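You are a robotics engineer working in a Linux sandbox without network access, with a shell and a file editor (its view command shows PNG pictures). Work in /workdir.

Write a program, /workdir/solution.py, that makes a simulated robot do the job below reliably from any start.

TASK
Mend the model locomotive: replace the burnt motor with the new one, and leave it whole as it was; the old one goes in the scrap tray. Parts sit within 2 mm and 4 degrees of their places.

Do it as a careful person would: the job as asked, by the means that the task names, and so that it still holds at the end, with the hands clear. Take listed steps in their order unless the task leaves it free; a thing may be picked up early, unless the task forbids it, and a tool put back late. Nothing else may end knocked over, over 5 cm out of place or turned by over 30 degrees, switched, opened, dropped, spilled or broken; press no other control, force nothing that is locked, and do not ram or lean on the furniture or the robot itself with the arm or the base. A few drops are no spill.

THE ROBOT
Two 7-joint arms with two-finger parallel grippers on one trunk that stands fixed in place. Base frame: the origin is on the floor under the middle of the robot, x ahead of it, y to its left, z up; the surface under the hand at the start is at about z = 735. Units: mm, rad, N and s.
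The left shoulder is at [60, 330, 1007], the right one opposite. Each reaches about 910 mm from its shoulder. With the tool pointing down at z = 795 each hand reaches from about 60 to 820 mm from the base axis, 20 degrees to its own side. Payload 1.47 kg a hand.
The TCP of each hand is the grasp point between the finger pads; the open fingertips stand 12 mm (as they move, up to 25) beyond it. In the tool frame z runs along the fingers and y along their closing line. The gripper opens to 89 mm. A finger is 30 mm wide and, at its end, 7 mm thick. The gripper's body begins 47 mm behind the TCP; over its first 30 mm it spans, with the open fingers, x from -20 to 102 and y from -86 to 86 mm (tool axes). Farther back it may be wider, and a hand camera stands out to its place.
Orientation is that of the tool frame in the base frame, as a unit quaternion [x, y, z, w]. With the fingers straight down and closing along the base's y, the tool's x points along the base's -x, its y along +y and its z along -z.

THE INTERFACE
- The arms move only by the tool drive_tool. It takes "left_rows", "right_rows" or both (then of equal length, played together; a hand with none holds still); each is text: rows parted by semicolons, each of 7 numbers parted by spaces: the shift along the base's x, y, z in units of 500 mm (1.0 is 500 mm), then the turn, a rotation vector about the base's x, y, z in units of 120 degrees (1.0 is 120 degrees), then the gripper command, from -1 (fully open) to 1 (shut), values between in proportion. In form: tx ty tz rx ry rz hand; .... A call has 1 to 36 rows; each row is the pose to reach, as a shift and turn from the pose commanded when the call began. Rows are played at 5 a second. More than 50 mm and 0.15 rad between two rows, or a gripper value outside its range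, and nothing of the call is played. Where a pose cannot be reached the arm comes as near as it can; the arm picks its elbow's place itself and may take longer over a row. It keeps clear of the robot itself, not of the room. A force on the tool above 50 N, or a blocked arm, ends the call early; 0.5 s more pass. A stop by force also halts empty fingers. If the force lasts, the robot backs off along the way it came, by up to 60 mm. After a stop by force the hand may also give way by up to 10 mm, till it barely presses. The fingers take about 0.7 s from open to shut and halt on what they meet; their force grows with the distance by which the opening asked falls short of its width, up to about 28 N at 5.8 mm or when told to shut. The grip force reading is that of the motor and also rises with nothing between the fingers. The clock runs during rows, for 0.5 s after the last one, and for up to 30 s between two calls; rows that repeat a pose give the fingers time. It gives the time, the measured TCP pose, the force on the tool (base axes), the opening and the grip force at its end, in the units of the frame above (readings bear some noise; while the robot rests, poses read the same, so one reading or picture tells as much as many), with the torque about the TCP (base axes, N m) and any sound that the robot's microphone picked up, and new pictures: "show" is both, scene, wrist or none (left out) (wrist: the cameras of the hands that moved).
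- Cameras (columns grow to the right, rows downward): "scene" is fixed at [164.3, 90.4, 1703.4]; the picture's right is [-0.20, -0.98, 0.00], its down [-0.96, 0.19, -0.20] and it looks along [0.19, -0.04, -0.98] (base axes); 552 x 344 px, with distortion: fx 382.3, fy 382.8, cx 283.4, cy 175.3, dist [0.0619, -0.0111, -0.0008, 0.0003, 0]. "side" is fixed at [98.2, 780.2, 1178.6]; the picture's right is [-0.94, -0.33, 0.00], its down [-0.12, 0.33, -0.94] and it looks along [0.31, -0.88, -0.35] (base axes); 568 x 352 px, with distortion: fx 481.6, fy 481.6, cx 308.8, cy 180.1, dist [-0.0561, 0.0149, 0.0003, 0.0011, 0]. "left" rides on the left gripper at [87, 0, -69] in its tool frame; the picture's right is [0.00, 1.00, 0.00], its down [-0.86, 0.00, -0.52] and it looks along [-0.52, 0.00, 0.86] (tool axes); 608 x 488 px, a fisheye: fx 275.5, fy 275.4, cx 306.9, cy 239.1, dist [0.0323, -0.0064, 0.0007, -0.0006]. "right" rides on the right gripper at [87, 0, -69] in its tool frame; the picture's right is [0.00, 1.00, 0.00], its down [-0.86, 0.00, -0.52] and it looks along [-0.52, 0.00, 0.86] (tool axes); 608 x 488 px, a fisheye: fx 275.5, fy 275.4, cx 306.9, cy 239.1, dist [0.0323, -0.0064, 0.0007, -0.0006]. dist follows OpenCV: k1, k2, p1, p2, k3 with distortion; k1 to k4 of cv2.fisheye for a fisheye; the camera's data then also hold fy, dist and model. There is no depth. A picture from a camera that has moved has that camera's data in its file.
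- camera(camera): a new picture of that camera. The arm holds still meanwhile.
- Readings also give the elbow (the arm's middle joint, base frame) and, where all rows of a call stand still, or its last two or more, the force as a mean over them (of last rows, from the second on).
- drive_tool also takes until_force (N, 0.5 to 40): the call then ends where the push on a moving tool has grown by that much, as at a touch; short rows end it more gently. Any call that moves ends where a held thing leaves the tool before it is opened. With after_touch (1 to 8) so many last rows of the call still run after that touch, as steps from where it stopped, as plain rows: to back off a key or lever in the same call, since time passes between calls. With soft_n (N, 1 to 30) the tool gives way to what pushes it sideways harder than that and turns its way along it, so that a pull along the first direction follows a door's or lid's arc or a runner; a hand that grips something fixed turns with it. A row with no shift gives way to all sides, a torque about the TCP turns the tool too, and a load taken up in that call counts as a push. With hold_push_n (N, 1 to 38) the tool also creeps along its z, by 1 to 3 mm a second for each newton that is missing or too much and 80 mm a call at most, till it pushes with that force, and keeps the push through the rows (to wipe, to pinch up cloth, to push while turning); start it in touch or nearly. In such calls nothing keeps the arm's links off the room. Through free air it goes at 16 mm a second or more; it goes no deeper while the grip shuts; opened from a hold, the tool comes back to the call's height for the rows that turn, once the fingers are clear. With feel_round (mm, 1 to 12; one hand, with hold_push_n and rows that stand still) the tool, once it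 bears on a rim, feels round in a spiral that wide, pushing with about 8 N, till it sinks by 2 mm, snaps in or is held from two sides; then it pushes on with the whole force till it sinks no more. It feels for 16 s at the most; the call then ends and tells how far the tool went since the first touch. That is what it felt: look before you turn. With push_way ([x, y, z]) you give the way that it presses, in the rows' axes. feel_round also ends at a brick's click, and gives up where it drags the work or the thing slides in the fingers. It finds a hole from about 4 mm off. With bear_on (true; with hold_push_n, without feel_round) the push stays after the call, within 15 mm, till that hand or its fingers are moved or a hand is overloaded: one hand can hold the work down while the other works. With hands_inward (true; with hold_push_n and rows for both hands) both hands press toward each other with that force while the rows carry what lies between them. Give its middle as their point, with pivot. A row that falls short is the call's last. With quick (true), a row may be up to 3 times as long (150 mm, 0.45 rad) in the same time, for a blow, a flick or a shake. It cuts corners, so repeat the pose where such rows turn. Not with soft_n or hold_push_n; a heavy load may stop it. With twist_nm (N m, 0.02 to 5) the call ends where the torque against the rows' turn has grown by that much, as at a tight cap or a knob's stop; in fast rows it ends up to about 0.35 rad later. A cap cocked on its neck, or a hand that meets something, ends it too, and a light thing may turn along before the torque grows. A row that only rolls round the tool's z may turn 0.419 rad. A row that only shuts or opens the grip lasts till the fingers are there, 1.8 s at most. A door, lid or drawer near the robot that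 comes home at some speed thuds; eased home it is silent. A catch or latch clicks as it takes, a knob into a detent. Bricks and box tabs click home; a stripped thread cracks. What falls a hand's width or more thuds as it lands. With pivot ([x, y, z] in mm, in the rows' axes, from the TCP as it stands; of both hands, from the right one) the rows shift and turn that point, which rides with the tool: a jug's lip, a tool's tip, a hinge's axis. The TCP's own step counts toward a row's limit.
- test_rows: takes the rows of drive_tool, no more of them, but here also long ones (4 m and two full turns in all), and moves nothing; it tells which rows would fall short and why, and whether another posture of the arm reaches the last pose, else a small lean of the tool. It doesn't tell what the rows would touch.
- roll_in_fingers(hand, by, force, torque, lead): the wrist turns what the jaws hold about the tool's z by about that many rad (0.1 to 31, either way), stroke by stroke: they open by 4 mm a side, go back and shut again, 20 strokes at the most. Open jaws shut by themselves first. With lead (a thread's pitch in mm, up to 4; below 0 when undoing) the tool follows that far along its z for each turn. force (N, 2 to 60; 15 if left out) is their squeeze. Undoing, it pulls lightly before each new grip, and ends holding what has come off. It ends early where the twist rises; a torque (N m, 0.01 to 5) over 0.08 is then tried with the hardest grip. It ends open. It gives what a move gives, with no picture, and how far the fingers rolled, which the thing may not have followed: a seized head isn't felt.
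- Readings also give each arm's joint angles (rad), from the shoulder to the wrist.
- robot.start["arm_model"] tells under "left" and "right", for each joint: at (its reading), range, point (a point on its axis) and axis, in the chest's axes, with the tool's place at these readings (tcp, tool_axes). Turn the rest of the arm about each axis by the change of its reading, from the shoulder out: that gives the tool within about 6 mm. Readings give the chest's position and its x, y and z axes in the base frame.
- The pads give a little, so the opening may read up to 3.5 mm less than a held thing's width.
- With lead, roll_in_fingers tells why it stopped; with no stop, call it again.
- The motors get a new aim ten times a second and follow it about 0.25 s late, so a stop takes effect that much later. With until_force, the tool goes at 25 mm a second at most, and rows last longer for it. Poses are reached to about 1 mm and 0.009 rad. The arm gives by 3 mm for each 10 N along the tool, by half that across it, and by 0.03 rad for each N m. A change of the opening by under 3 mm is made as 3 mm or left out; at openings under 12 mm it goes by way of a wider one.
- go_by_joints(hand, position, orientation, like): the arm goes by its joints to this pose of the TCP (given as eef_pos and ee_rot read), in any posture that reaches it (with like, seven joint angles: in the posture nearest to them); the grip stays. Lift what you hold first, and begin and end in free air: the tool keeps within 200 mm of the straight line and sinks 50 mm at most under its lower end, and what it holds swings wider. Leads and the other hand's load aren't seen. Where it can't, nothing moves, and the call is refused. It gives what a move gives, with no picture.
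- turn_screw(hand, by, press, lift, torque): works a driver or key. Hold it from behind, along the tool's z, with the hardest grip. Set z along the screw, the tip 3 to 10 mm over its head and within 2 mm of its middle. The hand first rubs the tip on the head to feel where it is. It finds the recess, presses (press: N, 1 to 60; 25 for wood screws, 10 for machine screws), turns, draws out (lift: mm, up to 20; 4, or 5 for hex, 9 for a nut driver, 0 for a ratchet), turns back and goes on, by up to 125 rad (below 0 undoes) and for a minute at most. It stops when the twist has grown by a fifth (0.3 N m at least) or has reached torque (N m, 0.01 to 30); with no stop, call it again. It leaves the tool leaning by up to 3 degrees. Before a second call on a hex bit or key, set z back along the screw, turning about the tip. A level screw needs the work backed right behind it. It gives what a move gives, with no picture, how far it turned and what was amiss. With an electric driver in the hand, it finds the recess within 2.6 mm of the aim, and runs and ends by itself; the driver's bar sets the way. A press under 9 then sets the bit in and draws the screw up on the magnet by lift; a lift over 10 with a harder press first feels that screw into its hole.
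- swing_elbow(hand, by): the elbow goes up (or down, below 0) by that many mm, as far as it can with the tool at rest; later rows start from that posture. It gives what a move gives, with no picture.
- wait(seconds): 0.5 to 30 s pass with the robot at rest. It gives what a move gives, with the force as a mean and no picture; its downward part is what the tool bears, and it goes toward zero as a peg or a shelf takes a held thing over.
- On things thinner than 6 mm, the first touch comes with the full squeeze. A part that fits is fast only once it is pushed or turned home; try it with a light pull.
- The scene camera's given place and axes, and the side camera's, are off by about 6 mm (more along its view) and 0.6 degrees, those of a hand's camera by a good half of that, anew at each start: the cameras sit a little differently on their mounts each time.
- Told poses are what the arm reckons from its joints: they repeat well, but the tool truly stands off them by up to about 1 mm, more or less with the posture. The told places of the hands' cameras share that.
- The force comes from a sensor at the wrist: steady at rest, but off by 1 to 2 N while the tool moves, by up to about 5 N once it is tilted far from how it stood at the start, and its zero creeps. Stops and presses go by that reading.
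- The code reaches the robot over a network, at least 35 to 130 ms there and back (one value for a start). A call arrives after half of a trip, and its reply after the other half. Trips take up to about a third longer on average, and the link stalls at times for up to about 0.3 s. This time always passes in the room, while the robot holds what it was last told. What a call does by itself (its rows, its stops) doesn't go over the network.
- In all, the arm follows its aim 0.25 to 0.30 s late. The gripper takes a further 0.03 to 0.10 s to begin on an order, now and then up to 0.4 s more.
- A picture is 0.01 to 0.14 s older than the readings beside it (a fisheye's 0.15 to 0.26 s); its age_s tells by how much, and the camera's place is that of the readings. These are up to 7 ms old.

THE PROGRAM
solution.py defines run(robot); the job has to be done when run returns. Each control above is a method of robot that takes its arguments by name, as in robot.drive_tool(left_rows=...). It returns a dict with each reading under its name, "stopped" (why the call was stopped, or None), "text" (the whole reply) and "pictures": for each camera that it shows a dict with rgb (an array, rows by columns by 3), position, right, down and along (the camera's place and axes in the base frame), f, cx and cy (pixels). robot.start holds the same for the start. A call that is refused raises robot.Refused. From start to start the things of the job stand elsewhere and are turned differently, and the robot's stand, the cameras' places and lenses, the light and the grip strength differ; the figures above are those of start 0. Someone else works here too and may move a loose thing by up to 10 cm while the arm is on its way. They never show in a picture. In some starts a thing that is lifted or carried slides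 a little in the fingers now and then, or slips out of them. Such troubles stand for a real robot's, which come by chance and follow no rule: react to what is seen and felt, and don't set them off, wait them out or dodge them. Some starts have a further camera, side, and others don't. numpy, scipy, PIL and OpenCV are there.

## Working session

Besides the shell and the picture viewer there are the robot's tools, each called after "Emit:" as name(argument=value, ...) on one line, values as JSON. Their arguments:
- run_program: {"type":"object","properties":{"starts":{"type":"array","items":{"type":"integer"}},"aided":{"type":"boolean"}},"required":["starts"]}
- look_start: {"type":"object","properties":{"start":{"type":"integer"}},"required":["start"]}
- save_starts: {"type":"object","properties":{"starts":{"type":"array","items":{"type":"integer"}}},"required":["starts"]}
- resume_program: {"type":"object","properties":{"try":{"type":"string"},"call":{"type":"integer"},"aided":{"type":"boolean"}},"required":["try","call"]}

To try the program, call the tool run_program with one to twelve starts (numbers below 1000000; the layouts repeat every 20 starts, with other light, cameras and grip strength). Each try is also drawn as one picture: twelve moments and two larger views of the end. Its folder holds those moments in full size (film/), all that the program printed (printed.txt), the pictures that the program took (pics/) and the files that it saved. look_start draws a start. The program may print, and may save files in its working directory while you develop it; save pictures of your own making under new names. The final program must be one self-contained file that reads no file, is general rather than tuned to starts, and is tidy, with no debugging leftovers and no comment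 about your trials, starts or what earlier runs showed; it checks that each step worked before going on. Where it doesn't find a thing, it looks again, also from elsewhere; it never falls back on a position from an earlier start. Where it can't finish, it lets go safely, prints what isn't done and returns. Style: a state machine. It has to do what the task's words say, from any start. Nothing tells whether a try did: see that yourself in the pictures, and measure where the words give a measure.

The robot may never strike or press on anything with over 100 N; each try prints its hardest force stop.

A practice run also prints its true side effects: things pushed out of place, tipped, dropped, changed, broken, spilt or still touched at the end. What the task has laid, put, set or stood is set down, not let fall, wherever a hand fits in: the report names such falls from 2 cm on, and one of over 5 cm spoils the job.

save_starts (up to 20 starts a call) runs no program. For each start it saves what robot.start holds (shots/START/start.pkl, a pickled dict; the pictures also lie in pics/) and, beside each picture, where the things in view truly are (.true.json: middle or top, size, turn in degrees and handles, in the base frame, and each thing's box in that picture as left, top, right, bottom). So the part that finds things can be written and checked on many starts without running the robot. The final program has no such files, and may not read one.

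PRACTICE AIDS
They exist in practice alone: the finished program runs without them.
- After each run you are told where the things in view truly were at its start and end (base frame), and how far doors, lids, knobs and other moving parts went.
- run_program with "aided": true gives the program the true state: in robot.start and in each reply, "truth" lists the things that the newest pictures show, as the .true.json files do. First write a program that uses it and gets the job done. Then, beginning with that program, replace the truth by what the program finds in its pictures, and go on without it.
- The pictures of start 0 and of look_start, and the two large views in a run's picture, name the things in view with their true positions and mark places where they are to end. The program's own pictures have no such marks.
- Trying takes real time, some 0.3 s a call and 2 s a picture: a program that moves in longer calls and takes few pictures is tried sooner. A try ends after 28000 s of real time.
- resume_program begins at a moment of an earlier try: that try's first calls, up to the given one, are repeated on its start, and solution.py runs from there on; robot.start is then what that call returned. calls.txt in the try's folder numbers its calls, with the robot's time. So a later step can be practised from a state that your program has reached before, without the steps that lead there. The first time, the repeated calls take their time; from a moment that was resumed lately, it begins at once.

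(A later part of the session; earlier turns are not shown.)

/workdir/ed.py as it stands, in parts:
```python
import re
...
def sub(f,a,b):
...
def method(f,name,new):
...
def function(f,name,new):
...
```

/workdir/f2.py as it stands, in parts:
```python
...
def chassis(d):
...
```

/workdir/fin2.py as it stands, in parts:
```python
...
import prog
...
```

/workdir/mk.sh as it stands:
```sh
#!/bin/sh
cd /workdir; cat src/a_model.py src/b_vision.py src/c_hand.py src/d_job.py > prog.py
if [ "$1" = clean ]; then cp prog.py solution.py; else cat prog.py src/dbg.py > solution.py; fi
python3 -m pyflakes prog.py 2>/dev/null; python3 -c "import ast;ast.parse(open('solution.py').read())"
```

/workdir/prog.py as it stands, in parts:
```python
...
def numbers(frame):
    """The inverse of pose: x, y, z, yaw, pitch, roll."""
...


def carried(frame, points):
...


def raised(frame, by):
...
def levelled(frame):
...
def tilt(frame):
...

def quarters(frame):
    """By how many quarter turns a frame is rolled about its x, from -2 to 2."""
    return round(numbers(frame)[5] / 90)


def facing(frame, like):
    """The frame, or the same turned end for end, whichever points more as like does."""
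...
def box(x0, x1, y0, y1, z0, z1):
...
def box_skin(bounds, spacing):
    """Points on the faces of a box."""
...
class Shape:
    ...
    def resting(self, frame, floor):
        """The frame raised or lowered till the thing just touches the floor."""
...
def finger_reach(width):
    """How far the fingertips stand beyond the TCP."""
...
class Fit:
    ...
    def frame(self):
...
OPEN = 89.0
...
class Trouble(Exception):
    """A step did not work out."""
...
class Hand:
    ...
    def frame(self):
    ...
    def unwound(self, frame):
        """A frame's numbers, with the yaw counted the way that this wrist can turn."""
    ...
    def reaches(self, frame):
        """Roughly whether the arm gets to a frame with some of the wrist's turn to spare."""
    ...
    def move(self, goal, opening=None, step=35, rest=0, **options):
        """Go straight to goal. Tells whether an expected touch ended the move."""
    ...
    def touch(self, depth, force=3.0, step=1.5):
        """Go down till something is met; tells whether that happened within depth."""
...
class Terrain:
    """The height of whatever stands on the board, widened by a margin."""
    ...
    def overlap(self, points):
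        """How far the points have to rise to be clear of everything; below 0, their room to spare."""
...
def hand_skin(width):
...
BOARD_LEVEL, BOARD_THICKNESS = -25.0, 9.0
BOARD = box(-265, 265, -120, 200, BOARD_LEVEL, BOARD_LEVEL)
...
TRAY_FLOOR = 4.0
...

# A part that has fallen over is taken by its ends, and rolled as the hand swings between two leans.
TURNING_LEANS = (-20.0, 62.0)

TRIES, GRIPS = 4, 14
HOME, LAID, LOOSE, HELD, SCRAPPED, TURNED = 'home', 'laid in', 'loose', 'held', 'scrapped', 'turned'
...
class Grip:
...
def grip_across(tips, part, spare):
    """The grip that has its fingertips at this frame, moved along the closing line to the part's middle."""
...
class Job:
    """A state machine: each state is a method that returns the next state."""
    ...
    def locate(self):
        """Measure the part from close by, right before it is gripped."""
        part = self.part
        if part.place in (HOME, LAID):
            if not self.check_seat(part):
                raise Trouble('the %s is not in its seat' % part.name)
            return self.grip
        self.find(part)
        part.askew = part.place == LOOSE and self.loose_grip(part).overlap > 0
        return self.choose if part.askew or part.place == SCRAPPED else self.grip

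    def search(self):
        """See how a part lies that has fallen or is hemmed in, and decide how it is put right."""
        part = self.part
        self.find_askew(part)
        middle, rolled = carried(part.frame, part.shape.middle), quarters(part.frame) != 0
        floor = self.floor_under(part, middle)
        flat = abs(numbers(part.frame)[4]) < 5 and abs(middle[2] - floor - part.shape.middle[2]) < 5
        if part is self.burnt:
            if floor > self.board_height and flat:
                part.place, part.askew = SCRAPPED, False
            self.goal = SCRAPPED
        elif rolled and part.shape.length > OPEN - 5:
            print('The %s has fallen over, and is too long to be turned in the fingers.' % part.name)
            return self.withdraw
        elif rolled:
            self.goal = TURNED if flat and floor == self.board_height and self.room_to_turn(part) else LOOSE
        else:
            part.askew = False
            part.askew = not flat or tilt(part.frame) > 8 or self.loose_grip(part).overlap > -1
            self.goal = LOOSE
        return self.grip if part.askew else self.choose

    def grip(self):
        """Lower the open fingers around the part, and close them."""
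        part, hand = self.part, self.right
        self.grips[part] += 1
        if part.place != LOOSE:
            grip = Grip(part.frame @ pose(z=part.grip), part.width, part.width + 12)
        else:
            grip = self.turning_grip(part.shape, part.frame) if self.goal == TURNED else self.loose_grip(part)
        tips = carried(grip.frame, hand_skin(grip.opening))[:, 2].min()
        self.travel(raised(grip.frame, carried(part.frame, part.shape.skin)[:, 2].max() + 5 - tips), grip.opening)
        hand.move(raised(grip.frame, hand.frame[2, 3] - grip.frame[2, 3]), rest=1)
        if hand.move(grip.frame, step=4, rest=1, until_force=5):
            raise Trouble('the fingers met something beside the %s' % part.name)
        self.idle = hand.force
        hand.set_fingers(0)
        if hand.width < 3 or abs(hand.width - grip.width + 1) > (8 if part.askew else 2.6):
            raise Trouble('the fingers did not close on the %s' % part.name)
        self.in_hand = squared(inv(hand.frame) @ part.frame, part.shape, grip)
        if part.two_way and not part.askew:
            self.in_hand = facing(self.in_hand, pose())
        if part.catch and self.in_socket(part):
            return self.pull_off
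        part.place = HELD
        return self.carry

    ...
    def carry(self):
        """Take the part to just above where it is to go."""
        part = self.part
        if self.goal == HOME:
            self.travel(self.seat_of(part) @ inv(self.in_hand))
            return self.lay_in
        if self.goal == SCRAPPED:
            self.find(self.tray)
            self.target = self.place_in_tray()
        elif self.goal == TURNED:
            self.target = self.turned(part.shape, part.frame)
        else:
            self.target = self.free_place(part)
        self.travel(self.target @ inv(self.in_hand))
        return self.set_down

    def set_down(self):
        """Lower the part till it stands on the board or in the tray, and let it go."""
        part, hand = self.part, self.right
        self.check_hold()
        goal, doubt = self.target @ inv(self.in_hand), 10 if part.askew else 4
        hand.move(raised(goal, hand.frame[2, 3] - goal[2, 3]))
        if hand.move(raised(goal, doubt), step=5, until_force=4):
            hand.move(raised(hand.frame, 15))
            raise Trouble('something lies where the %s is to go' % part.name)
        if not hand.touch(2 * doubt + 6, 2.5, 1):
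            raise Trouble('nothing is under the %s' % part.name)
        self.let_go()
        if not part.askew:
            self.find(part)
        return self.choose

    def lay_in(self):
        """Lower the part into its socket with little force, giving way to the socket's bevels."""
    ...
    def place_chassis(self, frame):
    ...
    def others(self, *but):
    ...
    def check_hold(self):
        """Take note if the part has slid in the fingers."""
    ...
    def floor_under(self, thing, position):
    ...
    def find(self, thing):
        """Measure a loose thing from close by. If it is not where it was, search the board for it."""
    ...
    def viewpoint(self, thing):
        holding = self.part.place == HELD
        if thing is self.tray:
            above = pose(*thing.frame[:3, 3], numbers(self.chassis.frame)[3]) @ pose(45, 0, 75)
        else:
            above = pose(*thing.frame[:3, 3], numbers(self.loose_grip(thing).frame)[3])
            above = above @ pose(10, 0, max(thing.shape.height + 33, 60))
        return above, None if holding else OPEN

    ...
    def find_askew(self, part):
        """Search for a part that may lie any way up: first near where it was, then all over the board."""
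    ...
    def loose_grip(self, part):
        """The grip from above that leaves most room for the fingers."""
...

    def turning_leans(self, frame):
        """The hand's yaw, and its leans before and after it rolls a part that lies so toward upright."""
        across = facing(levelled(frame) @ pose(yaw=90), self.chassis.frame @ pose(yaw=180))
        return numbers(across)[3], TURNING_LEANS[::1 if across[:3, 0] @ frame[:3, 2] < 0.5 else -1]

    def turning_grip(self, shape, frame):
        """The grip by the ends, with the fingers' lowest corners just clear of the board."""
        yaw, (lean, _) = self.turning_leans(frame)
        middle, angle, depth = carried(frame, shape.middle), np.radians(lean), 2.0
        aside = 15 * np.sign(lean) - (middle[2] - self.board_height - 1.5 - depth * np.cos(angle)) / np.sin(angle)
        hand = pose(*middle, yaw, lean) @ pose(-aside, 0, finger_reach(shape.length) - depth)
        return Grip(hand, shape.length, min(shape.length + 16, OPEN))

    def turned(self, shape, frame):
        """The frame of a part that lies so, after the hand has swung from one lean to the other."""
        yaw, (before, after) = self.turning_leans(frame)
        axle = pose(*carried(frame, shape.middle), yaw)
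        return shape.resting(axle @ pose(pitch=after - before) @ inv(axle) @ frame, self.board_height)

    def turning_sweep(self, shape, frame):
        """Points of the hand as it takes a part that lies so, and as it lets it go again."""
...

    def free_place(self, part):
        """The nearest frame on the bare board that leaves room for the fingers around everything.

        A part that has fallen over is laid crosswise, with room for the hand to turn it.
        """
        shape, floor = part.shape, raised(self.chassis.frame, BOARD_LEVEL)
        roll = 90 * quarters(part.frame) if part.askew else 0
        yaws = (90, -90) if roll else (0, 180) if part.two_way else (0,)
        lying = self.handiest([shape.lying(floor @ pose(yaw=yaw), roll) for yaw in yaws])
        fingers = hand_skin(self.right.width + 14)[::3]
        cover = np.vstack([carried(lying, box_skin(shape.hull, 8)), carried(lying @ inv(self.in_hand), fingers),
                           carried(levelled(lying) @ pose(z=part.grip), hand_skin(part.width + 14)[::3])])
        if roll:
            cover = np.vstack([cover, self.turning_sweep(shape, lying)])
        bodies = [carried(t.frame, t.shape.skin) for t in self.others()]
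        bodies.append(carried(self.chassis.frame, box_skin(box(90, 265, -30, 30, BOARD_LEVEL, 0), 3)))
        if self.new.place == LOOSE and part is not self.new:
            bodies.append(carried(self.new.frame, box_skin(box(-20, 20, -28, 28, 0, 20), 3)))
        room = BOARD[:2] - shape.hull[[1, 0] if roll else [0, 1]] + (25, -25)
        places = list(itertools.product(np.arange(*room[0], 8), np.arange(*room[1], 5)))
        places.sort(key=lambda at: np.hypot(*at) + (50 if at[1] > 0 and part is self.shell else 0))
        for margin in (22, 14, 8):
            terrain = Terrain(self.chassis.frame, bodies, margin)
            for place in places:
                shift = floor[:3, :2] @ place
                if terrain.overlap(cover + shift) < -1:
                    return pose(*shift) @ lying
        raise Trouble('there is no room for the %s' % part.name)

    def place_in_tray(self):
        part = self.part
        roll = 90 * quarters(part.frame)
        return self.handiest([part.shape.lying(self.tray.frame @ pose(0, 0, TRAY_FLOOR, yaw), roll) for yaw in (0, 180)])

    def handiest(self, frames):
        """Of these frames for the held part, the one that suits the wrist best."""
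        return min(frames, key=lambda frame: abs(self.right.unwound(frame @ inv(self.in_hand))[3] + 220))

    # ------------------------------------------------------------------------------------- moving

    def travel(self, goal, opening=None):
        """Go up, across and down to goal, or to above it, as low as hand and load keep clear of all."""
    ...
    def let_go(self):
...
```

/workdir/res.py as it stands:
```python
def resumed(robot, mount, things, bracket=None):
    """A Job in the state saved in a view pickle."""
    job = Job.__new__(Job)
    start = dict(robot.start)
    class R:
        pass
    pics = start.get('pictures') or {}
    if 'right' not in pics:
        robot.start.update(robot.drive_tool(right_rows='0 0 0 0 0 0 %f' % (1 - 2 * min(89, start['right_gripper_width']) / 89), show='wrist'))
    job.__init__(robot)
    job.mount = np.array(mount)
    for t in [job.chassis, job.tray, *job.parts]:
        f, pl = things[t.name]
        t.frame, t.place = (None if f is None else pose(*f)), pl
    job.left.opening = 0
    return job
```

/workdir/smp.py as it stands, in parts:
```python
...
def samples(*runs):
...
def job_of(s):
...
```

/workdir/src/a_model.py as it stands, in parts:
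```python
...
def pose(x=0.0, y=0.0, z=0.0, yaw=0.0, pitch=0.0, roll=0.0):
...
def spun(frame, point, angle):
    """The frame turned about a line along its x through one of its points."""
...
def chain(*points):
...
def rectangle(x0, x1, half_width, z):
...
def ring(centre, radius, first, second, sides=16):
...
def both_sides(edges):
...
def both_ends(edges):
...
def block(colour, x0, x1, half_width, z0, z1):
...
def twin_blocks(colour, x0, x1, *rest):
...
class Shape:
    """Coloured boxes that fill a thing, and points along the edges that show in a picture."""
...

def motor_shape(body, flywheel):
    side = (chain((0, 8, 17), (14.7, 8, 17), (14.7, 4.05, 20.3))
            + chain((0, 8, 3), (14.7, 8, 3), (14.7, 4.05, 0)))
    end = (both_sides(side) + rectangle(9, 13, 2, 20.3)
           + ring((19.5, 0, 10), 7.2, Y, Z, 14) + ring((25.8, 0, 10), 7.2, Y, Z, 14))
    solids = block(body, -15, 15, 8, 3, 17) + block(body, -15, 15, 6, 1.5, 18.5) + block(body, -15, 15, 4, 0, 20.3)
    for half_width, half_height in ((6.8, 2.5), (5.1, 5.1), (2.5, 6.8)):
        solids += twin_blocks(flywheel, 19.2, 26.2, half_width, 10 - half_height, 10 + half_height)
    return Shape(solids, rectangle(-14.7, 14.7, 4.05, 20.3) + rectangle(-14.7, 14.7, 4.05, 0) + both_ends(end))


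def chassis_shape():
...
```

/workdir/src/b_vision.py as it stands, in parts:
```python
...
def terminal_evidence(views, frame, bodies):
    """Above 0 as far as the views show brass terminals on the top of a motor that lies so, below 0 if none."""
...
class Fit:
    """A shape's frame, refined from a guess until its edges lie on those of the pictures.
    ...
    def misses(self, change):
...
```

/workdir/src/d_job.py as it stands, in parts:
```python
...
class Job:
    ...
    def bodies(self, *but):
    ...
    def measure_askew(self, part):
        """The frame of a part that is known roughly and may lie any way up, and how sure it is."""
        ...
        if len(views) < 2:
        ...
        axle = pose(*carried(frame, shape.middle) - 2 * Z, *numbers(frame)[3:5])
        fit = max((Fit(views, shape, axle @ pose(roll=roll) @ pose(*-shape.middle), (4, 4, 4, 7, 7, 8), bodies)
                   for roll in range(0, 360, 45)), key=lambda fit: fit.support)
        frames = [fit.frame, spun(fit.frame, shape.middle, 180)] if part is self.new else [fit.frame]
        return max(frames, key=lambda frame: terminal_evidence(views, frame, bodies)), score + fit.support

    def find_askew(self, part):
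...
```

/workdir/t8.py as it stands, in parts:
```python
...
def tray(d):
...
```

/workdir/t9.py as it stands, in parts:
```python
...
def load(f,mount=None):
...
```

View /workdir/m.png

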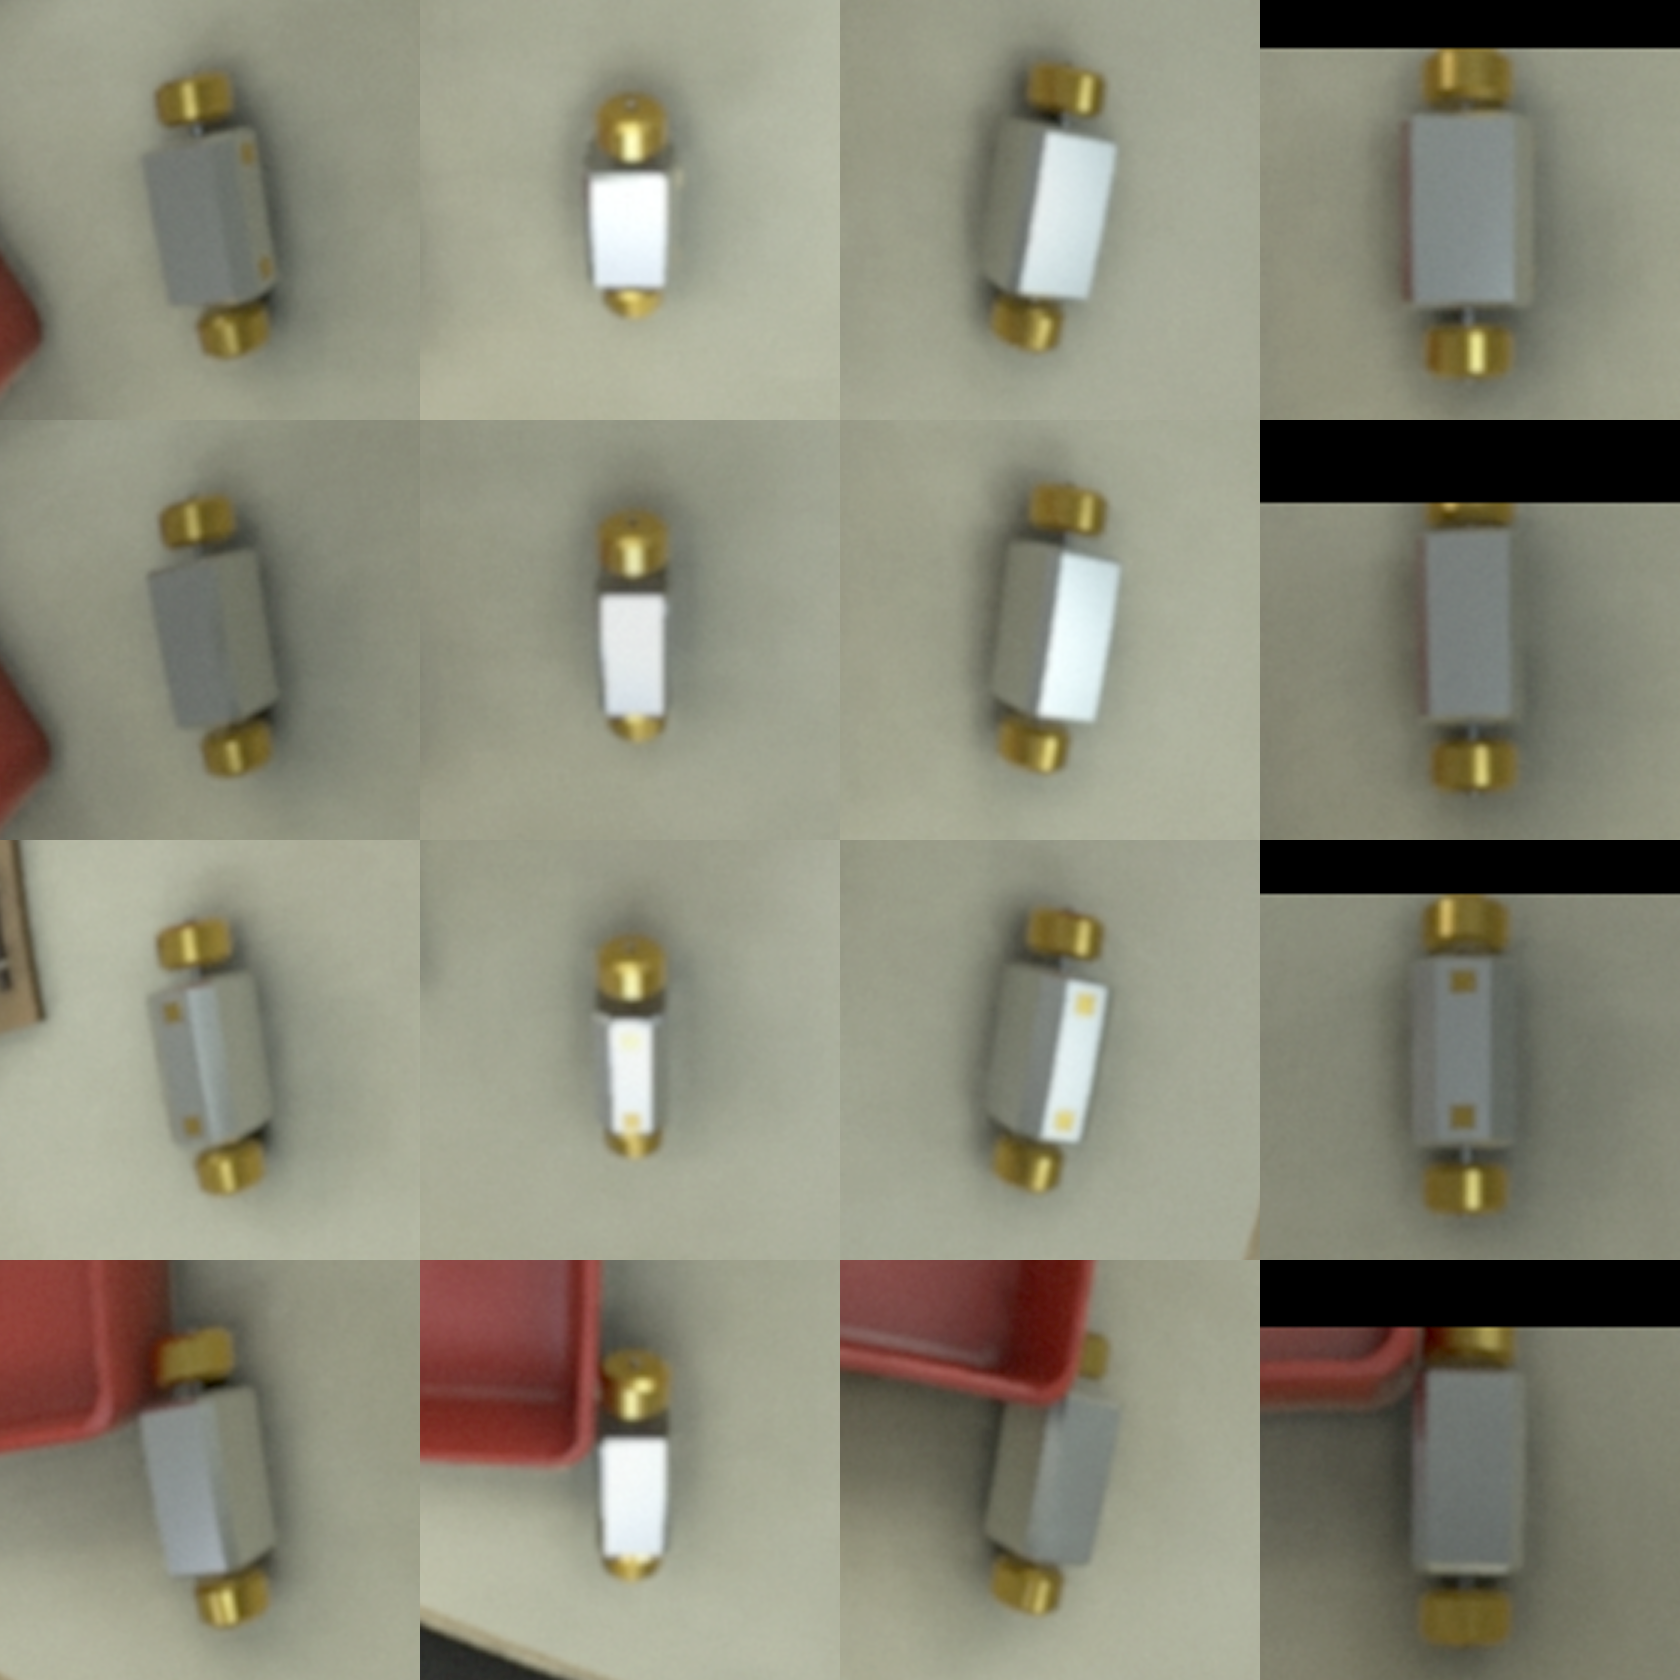

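```bash
cd /workdir && cat > t16.py <<'EOF'
from smp import *
def ms(b,z1):
    side = (chain((0, 8, 17), (14.7, 8, 17), (14.7, 4.05, 20.3)) + chain((0, 8, z1), (14.7, 8, z1), (14.7, b, 0)))
    end = (both_sides(side) + rectangle(9, 13, 2, 20.3) + ring((19.5, 0, 10), 7.2, Y, Z, 14) + ring((25.8, 0, 10), 7.2, Y, Z, 14))
    solids = block('grey', -15, 15, 8, z1, 17) + block('grey', -15, 15, 6, 0, 18.5) + block('grey', -15, 15, 4, 0, 20.3)
    for half_width, half_height in ((6.8, 2.5), (5.1, 5.1), (2.5, 6.8)):
        solids += twin_blocks('gold', 19.2, 26.2, half_width, 10 - half_height, 10 + half_height)
    return Shape(solids, rectangle(-14.7, 14.7, 4.05, 20.3) + rectangle(-14.7, 14.7, b, 0) + both_ends(end))
D=[]
for s in samples('031','032'):
    if s['name']=='new motor' and s['truth']['tilt'] in (90,180) and s['first']!=50:
        job,views=job_of(s); t=s['truth']; sh=ms(6.2,1.5)
        fs=[pose(*t['centre'],t['yaw'],0,r)@pose(*-sh.middle) for r in ((180,) if t['tilt']==180 else (90,-90))]
        f=max(fs,key=lambda f:terminal_evidence(views[3:],f,[])-terminal_evidence(views[3:],spun(f,sh.middle,180),[]))
        D.append((views[3:],f,job.bodies(job.part),t['tilt']))
for b,z1 in ((4.05,3),(5.5,1.5),(6,1.5),(6.5,1.5),(7,1.5),(6.2,0.5),(6.2,1),(6.2,2),(6.2,2.5),(7,1),(7.5,0.5)):
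    sh=ms(b,z1); r=[(t,Fit(v,sh,f,(2,2,2,3,3,3),bo)) for v,f,bo,t in D]
    print(b,z1,*['%.3f rms %.3f'%(np.mean([f.support for t,f in r if t==k]),np.mean([np.sqrt((f.weights*f.misses(f.change).clip(-1,1)**2).sum()/f.weights.sum()) for t,f in r if t==k])) for k in (90,180)])
EOF
python3 t16.py
```

```text
4.05 3 0.544 rms 0.585 0.312 rms 0.660
5.5 1.5 0.628 rms 0.553 0.403 rms 0.623
6 1.5 0.627 rms 0.558 0.488 rms 0.651
6.5 1.5 0.624 rms 0.580 0.508 rms 0.615
7 1.5 0.614 rms 0.610 0.455 rms 0.625
6.2 0.5 0.588 rms 0.592 0.456 rms 0.591
6.2 1 0.620 rms 0.592 0.470 rms 0.597
6.2 2 0.628 rms 0.544 0.504 rms 0.577
6.2 2.5 0.633 rms 0.603 0.495 rms 0.561
7 1 0.604 rms 0.614 0.429 rms 0.627
7.5 0.5 0.497 rms 0.625 0.405 rms 0.611
```

```bash
cd /workdir && cat > e.py <<'EOF'
from ed import *
function(A,'motor_shape','''
def motor_shape(body, flywheel):
    side = (chain((0, 8, 17), (14.7, 8, 17), (14.7, 4.05, 20.3))
            + chain((0, 8, 2), (14.7, 8, 2), (14.7, 6.2, 0)))
    end = (both_sides(side) + rectangle(9, 13, 2, 20.3)
           + ring((19.5, 0, 10), 7.2, Y, Z, 14) + ring((25.8, 0, 10), 7.2, Y, Z, 14))
    solids = block(body, -15, 15, 8, 2, 17) + block(body, -15, 15, 6, 0, 18.5) + block(body, -15, 15, 4, 0, 20.3)
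    for half_width, half_height in ((6.8, 2.5), (5.1, 5.1), (2.5, 6.8)):
        solids += twin_blocks(flywheel, 19.2, 26.2, half_width, 10 - half_height, 10 + half_height)
    return Shape(solids, rectangle(-14.7, 14.7, 4.05, 20.3) + rectangle(-14.7, 14.7, 6.2, 0) + both_ends(end))
''')
sub(D,'''        fit = max((Fit(views, shape, axle @ pose(roll=roll) @ pose(*-shape.middle), (4, 4, 4, 7, 7, 8), bodies)
                   for roll in range(0, 360, 45)), key=lambda fit: fit.support)
        frames = [fit.frame, spun(fit.frame, shape.middle, 180)] if part is self.new else [fit.frame]
        return max(frames, key=lambda frame: terminal_evidence(views, frame, bodies)), score + fit.support
''','''        fits = [Fit(views, shape, axle @ pose(roll=roll) @ pose(*-shape.middle), (4, 4, 4, 7, 7, 8), bodies)
                for roll in range(0, 360, 45)]
        fit = max(fits, key=lambda fit: fit.support + (part is self.new) * terminal_evidence(views, fit.frame, bodies))
        return fit.frame, score + fit.support
''')
function(A,'spun','')
s=open(A).read().replace('\n\n\n\n\n\n','\n\n\n'); open(A,'w').write(s)
EOF
python3 e.py && ./mk.sh; export OMP_NUM_THREADS=1 OPENBLAS_NUM_THREADS=1; (python3 fin2.py 031,032 burnt > o1.txt 2>&1 &  python3 fin2.py 031,032 new > o2.txt 2>&1; wait); cat o1.txt o2.txt | cut -c 12-
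```

```text
 031/60:20  d[-1  0  0] yaw  -1 pitch  +1 roll  +1 tilt   1/  3 g1 2:1.53 3s
 031/60:28  d[1 0 1] yaw  +0 pitch  -2 roll-179 tilt 178/ 16 g53 14:1.37 4s
 031/61:20  d[0 0 0] yaw  +1 pitch  +1 roll +90 tilt  90/ 90 g29 1:1.27 3s
 032/60:20  d[0 0 1] yaw  -0 pitch  -2 roll-180 tilt 178/180 g68 4:1.54 2s
 032/60:28  d[-1 -1  1] yaw  +0 pitch  -1 roll +44 tilt  44/143 g33 19:1.36 3s
 032/60:36  d[-1  0  0] yaw  -1 pitch  +0 roll -91 tilt  91/ 90 g50 2:1.61 2s
 032/62:20  d[-1  0  1] yaw  +2 pitch -12 roll -90 tilt  90/ 90 g52 2:0.96 40:1.04 40:1.02 86:0.98 14s
 032/63:28  d[ 0 -1  1] yaw  -0 pitch  -2 roll -92 tilt  92/ 90 g61 2:1.47 3s
 032/63:36  d[1 0 0] yaw  +2 pitch  +7 roll -90 tilt  90/ 90 g72 15:1.29 3s
 032/63:44  d[0 0 0] yaw  -0 pitch  +0 roll -91 tilt  91/ 90 g32 1:1.52 3s
 032/63:52  d[0 0 0] yaw  -2 pitch  +1 roll -90 tilt  90/ 90 g10 1:1.46 2s
 032/64:20  d[0 0 1] yaw  -0 pitch  -1 roll  +1 tilt   1/  0 g73 8:1.47 3s
 032/64:28  d[0 1 1] yaw  +0 pitch  -4 roll  +1 tilt   4/  0 g5 2:1.38 3s
 032/64:36  d[ 0  1 -1] yaw  +1 pitch  -3 roll-180 tilt 177/  0 g4 3:1.37 3s
 032/64:44  d[0 0 1] yaw  -1 pitch  +0 roll  -0 tilt   1/  0 g1 4:1.61 2s
 031/61:29  d[0 0 0] yaw  -0 pitch  +1 roll +90 tilt  90/ 90 g60 2:1.32 2s
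 031/61:36  d[0 0 0] yaw  +2 pitch  +1 roll +90 tilt  90/ 90 g10 1:1.29 2s
 031/61:43  d[ 0 -1  0] yaw  +1 pitch  +1 roll-180 tilt 179/180 g1 1:1.18 2s
art61 50 the new motor is not to be found 66:0.47 333:0.52 293:0.52 123:0.31
 031/61:57  d[-1  0  0] yaw  -2 pitch  +4 roll  -1 tilt   4/  0 g2 2:1.17 2s
 031/61:66  d[-1  0  0] yaw  -1 pitch  +4 roll-179 tilt 175/180 g133 125:0.17 2:1.11 4s
 031/61:73  d[0 0 0] yaw  -2 pitch  +5 roll-179 tilt 175/180 g1 2:1.24 2s
 031/61:80  d[0 0 0] yaw  -1 pitch  +5 roll -90 tilt  90/ 90 g9 2:1.29 2s
 031/61:87  d[-1  0  0] yaw  +0 pitch  +2 roll  -0 tilt   2/  0 g1 3:1.19 2s
 031/61:96  d[0 0 0] yaw  +2 pitch  +5 roll  +0 tilt   5/  0 g54 3:1.13 2s
 032/60:45  d[0 0 0] yaw  +0 pitch  +0 roll  -0 tilt   0/  0 g1 2:1.47 2s
 032/60:54  d[0 0 0] yaw  -0 pitch  +1 roll -91 tilt  91/ 90 g76 4:1.44 2s
 032/60:61  d[0 0 1] yaw  +0 pitch  +1 roll +90 tilt  90/ 90 g9 2:1.46 2s
 032/60:68  d[0 0 1] yaw  -1 pitch  +2 roll  -1 tilt   2/  0 g1 1:1.35 2s
 032/60:77  d[ 2 -1  3] yaw  -0 pitch +32 roll-137 tilt 128/127 g39 6:1.04 152:0.50 193:0.52 167:0.53 14s
 032/63:60  d[0 0 1] yaw  +0 pitch  +1 roll  -1 tilt   1/  0 g1 3:1.44 2s
 032/63:69  d[1 0 1] yaw  +0 pitch  +0 roll  +0 tilt   0/  0 g4 3:1.47 2s
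 032/63:80  d[0 0 0] yaw  -1 pitch  +1 roll -91 tilt  91/ 90 g98 25:1.49 2s
 032/63:87  d[0 0 0] yaw  -0 pitch  +1 roll -91 tilt  91/ 90 g10 2:1.43 2s
 032/63:97  d[0 0 1] yaw  +0 pitch  +0 roll -91 tilt  91/ 90 g18 2:1.49 2s
 032/63:104 d[0 0 0] yaw  -0 pitch  +1 roll -91 tilt  91/ 90 g10 2:1.48 2s
 032/63:114 d[0 0 1] yaw  -0 pitch  +1 roll -91 tilt  91/ 90 g14 1:1.40 2s
 032/63:121 d[0 1 0] yaw  -0 pitch  +1 roll  +0 tilt   1/  0 g3 2:1.45 2s
 032/63:132 d[0 0 0] yaw  -0 pitch  +1 roll  -0 tilt   1/  0 g37 2:1.38 2s
 032/63:139 d[0 0 0] yaw  +0 pitch  -2 roll  -1 tilt   2/  0 g1 4:1.46 2s
 032/64:52  d[0 0 1] yaw  -1 pitch  +1 roll +89 tilt  89/ 90 g71 4:1.48 3s
```

```bash
cd /workdir && cat > e.py <<'EOF'
from ed import *
method(A,'lying','''
    def lying(self, place, pitch=0.0, roll=0.0):
        """The thing's frame when it rests, tilted so, with its middle over a level frame."""
        return self.resting(place @ pose(pitch=pitch, roll=roll) @ pose(*-self.middle), place[2, 3])
''')
sub(D,'''# A part that has fallen over is taken by its ends, and rolled as the hand swings between two leans.
TURNING_LEANS = (-20.0, 62.0)
''','''# A part that has fallen over is taken by its ends, and rolled as the hand swings from one lean to another.
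TURNING_LEANS, TURNING_DEPTH = (62.0, -22.0), 5.0
''')
method(D,'search','''
    def search(self):
        """See how a part lies that has fallen or is hemmed in, and decide how it is put right."""
        part, self.goal = self.part, LOOSE
        if part.shape.length > OPEN:
            self.find(part)
        else:
            self.find_askew(part)
        middle = carried(part.frame, part.shape.middle)
        floor = self.floor_under(part, middle)
        flat = abs(numbers(part.frame)[4]) < 9 and middle[2] < floor + part.shape.middle[2] + 3.5
        if flat:
            part.frame = part.shape.lying(pose(*middle[:2], floor, numbers(part.frame)[3]), 0, numbers(part.frame)[5])
        if part is self.burnt:
            self.goal = SCRAPPED
            if flat and floor > self.board_height:
                part.place, part.askew = SCRAPPED, False
        elif flat and tilt(part.frame) < 12:
            part.askew = False
            part.askew = self.loose_grip(part).overlap > -1
        elif flat and floor == self.board_height and self.room_to_turn(part):
            self.goal = TURNED
        return self.grip if part.askew else self.choose
''')
sub(D,'''            part.askew = False
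            part.askew = self.loose_grip(part).overlap > -1
''','''            part.askew = self.usual_grip(part).overlap > -1
''')
sub(D,"part.place == LOOSE and self.loose_grip(part).overlap > 0","part.place == LOOSE and self.usual_grip(part).overlap > 0")
sub(D,"numbers(self.loose_grip(thing).frame)[3]","numbers(self.usual_grip(thing).frame)[3]")
sub(D,'''        else:
            grip = self.turning_grip(part.shape, part.frame) if self.goal == TURNED else self.loose_grip(part)
''','''        elif self.goal == TURNED:
            grip = self.turning_grip(part.shape, part.frame)
        else:
            grip = self.any_grip(part) if part.askew else self.usual_grip(part)
''')
method(D,'loose_grip','''
    def usual_grip(self, part):
        """The grip of an upright loose part with which it can be laid in."""
        return self.roomiest(part, [
            (Grip(part.frame @ pose(0, 0, part.grip + higher, turn), part.width, part.width + spare), higher - spare)
            for turn, (spare, higher) in itertools.product((0, 180), ((14, 0), (8, 0), (8, 3)))])

    def any_grip(self, part):
        """A grip from above for a part that lies anyhow: across it or by its ends."""
        over = pose(*carried(part.frame, part.shape.middle), numbers(part.frame)[3])
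        return self.roomiest(part, [
            (grip_across(over @ pose(yaw=turn) @ pose(along, 0, higher - 4), part, spare),
             higher + abs(along) / 4 + (3 if turn % 180 else 0) - spare / 2)
            for turn, along, higher, spare
            in itertools.product((0, 90, 180, 270), (0, -7, 7, -14, 14), (0, 3, 6), (20, 14, 8))])

    def roomiest(self, part, choices):
        """Of grips with their costs, the cheapest that is in reach and leaves room for the fingers."""
        terrain, hand, rated = self.terrain(2, part), self.right, []
        for grip, cost in choices:
            if grip.width < OPEN - 5:
                grip.overlap = terrain.overlap(carried(grip.frame, hand_skin(grip.opening)))
                cost += 10 * max(grip.overlap + 1, 0) + abs(hand.unwound(grip.frame)[3] + 270) / 100
                rated.append((cost + (0 if hand.reaches(grip.frame) else 500), grip))
        return min(rated, key=lambda choice: choice[0])[1]
''')
method(D,'turning_leans','''
    def turning_axle(self, shape, frame):
        """A level frame in the middle of a part that lies so, with y along it and x to the robot's right."""
        across = pose(*carried(frame, shape.middle), numbers(frame)[3] + 90)
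        return facing(across, self.chassis.frame @ pose(yaw=180))
''')
method(D,'turning_grip','''
    def turning_grip(self, shape, frame):
        """The grip by the ends, with the fingers' lowest corners just clear of the board."""
        axle, lean = self.turning_axle(shape, frame), np.radians(TURNING_LEANS[0])
        aside = 15 - (axle[2, 3] - self.board_height - 1.5 - TURNING_DEPTH * np.cos(lean)) / np.sin(lean)
        hand = axle @ pose(pitch=TURNING_LEANS[0]) @ pose(-aside, 0, finger_reach(shape.length) - TURNING_DEPTH)
        return Grip(hand, shape.length, min(shape.length + 16, OPEN))
''')
method(D,'turned','''
    def turned(self, shape, frame):
        """The frame of a part that lies so, after the hand has swung from one lean to the other."""
        axle = self.turning_axle(shape, frame)
        return shape.resting(axle @ pose(pitch=-np.ptp(TURNING_LEANS)) @ inv(axle) @ frame, self.board_height)
''')
method(D,'room_to_turn','''
    def turns_upward(self, shape, frame):
        """Whether a part that lies so is crosswise, and the hand's swing brings its top up."""
        crosswise = abs(frame[:3, 0] @ self.chassis.frame[:3, 0]) < 0.3
        return crosswise and self.turned(shape, frame)[2, 2] > frame[2, 2] + 0.3

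    def room_to_turn(self, part):
        sweep = self.turning_sweep(part.shape, part.frame)
        return self.turns_upward(part.shape, part.frame) and self.terrain(4, part).overlap(sweep) < -2
''')
method(D,'free_place','''
    def free_place(self, part):
        """A frame on the bare board that leaves room for the fingers around everything.

        It is near the chassis, but off the ways that the motors go. A part that has fallen over is
        laid crosswise, with room for the hand to turn it.
        """
        shape, floor, (pitch, roll) = part.shape, raised(self.chassis.frame, BOARD_LEVEL), self.attitude()
        fallen = round(roll / 90) * 90
        if fallen:
            yaws = [yaw for yaw in (90, -90) if self.turns_upward(shape, shape.lying(floor @ pose(yaw=yaw), 0, fallen))]
        else:
            yaws = (0, 180) if part.two_way else (0,)
        lying = self.handiest([shape.lying(floor @ pose(yaw=yaw), pitch, roll) for yaw in yaws])
        flat = shape.lying(floor @ pose(yaw=numbers(inv(floor) @ lying)[3]), 0, fallen)
        cover = np.vstack([carried(flat, box_skin(shape.hull, 8)),
                           carried(lying @ inv(self.in_hand), hand_skin(self.right.width + 14)[::3]),
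                           carried(levelled(flat) @ pose(z=part.grip), hand_skin(part.width + 14)[::3])])
        if fallen:
            cover = np.vstack([cover, self.turning_sweep(shape, flat)])
        bodies = [carried(t.frame, t.shape.skin) for t in self.others()]
        bodies.append(carried(self.chassis.frame, box_skin(box(90, 265, -30, 30, BOARD_LEVEL, 0), 3)))
        if self.new.place == LOOSE and part is not self.new:
            bodies.append(carried(self.new.frame, box_skin(box(-20, 20, -28, 28, 0, 20), 3)))
        half = shape.hull[[1, 0] if fallen else [0, 1], 1]
        places = np.array(list(itertools.product(*[np.arange(low + edge, high - edge, 6)
                                                   for (low, high), edge in zip(BOARD, half + 25)])))
        ways = np.vstack([np.linspace(0, carried(inv(floor), thing.frame[:3, 3])[:2], 20)
                          for thing in (self.tray, self.new) if thing is not part])
        aside = norm((abs(places[:, None] - ways) - half).clip(min=0), axis=2).min(1)
        costs = norm(places, axis=1) - 3 * aside.clip(max=75) + 80 * (part is self.shell) * (places[:, 1] > 0)
        for margin in (22, 14, 8):
            terrain = Terrain(self.chassis.frame, bodies, margin)
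            for place in places[np.argsort(costs)]:
                shift = floor[:3, :2] @ place
                if terrain.overlap(cover + shift) < -1:
                    return pose(*shift) @ lying
        raise Trouble('there is no room for the %s' % part.name)
''')
method(D,'place_in_tray','''
    def place_in_tray(self):
        floors = [self.tray.frame @ pose(0, 0, TRAY_FLOOR, yaw) for yaw in (0, 180)]
        return self.handiest([self.part.shape.lying(floor, *self.attitude()) for floor in floors])

    def attitude(self):
        """The held part's pitch and roll for setting down: level, or as it hangs if it lay askew."""
        return numbers(self.in_hand)[4:] if self.part.askew else (0, 0)
''')
function(A,'quarters','')
s=open(A).read().replace('\n\n\n\n\n\n','\n\n\n'); open(A,'w').write(s)
sub(D,'''        self.travel(self.target @ inv(self.in_hand))
        return self.set_down
''','''        self.travel(raised(self.target @ inv(self.in_hand), 20 if part.askew else 0))
        return self.set_down
''')
method(D,'set_down','''
    def set_down(self):
        """Lower the part till it stands on the board or in the tray, and let it go."""
        part, hand = self.part, self.right
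        self.check_hold()
        goal, doubt = self.target @ inv(self.in_hand), 20 if part.askew else 4
        hand.move(raised(goal, hand.frame[2, 3] - goal[2, 3]))
        if hand.move(raised(goal, doubt), step=5, until_force=4):
            hand.move(raised(hand.frame, 15))
            raise Trouble('something lies where the %s is to go' % part.name)
        if not hand.touch(doubt + 14, 2.5, 1):
            raise Trouble('nothing is under the %s' % part.name)
        self.let_go()
        if not part.askew:
            self.find(part)
        return self.choose
''')
EOF
python3 e.py && ./mk.sh; grep -n "quarters\|spun\|loose_grip" prog.py
cat > t17.py <<'EOF'
# plan layouts for all 20 layouts from the saved truth
import json,glob,pickle
from t9 import *
import matplotlib; matplotlib.use('Agg'); import matplotlib.pyplot as plt
from smp import FakeRobot
fig,ax=plt.subplots(4,5,figsize=(20,11))
for k,a in zip(range(20),ax.ravel()):
    T={}
    for f in glob.glob('shots/%d/pics/*.true.json'%k):
        d=json.load(open(f)); d=d if isinstance(d,list) else d.get('things',d)
        for t in d: T[t['name']]=t
    g=lambda n:next(t for m,t in T.items() if n in m and 'centre' in t)
    job=Job(FakeRobot); c=g('shell'); job.place_chassis(facing(pose(*c['centre'][:2],769,c['yaw']),pose(yaw=90)))
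    job.tray.frame=pose(*g('tray')['centre'][:2],744,g('tray')['yaw']); job.new.frame=pose(*g('new')['centre'][:2],744,g('new')['yaw'])
    for p in (job.shell,job.decoder,job.weight):
        job.part=p; p.place=HELD; job.in_hand=pose(z=-p.grip); job.readings['right_gripper_width']=p.width
        p.frame=job.free_place(p); p.place=LOOSE
    for t in job.others():
        h=t.shape.hull; P=carried(inv(job.chassis.frame)@t.frame,[(h[0,i],h[1,j],0) for i,j in ((0,0),(1,0),(1,1),(0,1),(0,0))]); a.plot(-P[:,0],-P[:,1])
    a.set_xlim(-270,270); a.set_ylim(-205,125); a.set_aspect(1)
plt.tight_layout(); plt.savefig('m.png',dpi=80)
EOF
python3 t17.py
```

```text
Traceback (most recent call last):
  File "/workdir/t17.py", line 4, in <module>
    import matplotlib; matplotlib.use('Agg'); import matplotlib.pyplot as plt
    ^^^^^^^^^^^^^^^^^
ModuleNotFoundError: No module named 'matplotlib'
```

```bash
cd /workdir && python3 - <<'EOF'
s=open('t17.py').read()
s=s.replace("import matplotlib; matplotlib.use('Agg'); import matplotlib.pyplot as plt\n","").replace("fig,ax=plt.subplots(4,5,figsize=(20,11))","ims=[]").replace("for k,a in zip(range(20),ax.ravel()):","for k in range(20):\n    a=np.full((330,540,3),255,np.uint8); ims.append(a); cv2.rectangle(a,(5,5),(535,325),(200,200,200))")
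s=s.replace("a.plot(-P[:,0],-P[:,1])","cv2.polylines(a,[np.c_[270-P[:,0],125+P[:,1]].astype(np.int32)],True,{'sc':(0,0,200),'ne':(0,180,180),'sh':(0,120,255),'de':(0,160,0)}.get(t.name[:2],(0,0,0)),2)")
s=s.replace("    a.set_xlim(-270,270); a.set_ylim(-205,125); a.set_aspect(1)\n","").replace("plt.tight_layout(); plt.savefig('m.png',dpi=80)","cv2.imwrite('m.png',cv2.resize(np.vstack([np.hstack(ims[i:i+5]) for i in range(0,20,5)]),None,fx=0.55,fy=0.55,interpolation=cv2.INTER_AREA))")
open('t17.py','w').write(s)
EOF
time python3 t17.py
```

```text
real	0m3.653s
user	0m3.669s
sys	0m0.188s
```

View /workdir/m.png

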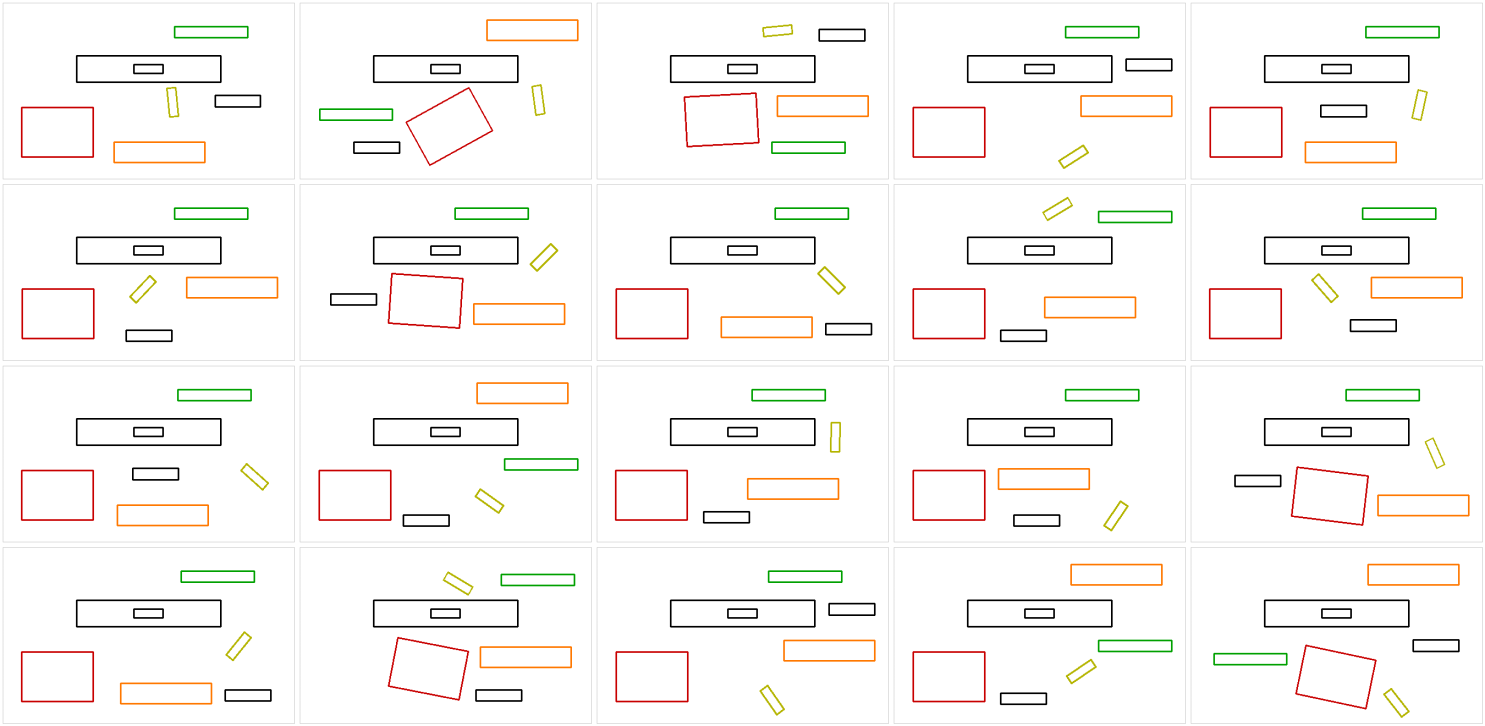

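```bash
cd /workdir && cat > e.py <<'EOF'
from ed import *
sub(D,'''        for margin in (22, 14, 8):
            terrain = Terrain(self.chassis.frame, bodies, margin)
            for place in places[np.argsort(costs)]:
                shift = floor[:3, :2] @ place
                if terrain.overlap(cover + shift) < -1:
                    return pose(*shift) @ lying
''','''        terrains = [Terrain(self.chassis.frame, bodies, margin) for margin in (26, 14, 8)]
        for place, terrain in zip(*np.divmod(np.argsort(costs[:, None] + (0, 50, 200), axis=None), 3)):
            shift = floor[:3, :2] @ places[place]
            if terrains[terrain].overlap(cover + shift) < -1:
                return pose(*shift) @ lying
''')
sub(D,"80 * (part is self.shell) * (places[:, 1] > 0)","90 * (places[:, 1] > 0) * (not fallen)")
EOF
python3 e.py && ./mk.sh; python3 t17.py
```

```text
(no output)
```

View /workdir/m.png

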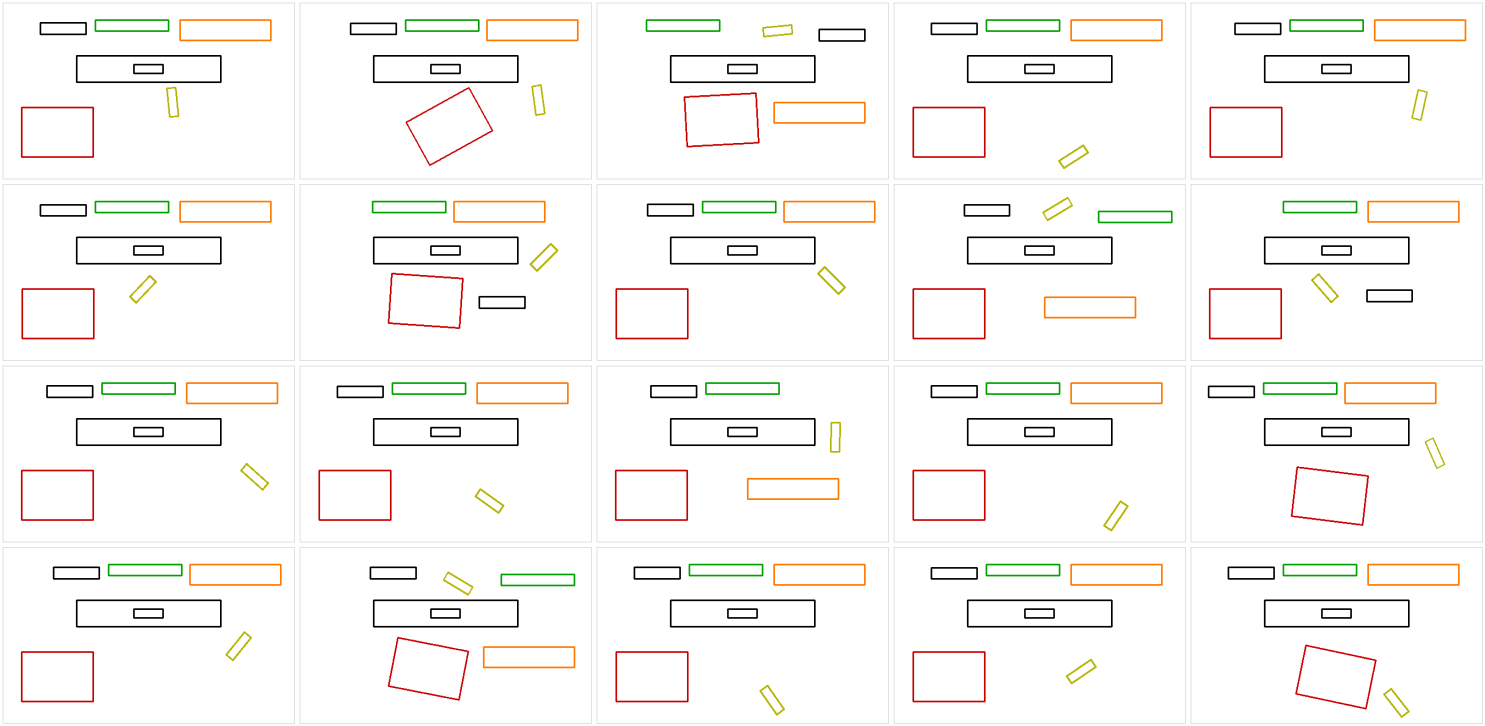

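```bash
cd /workdir && sed -i 's/aside.clip(max=75)/aside.clip(max=110)/' src/d_job.py && ./mk.sh; python3 t17.py
```

```text
(no output)
```

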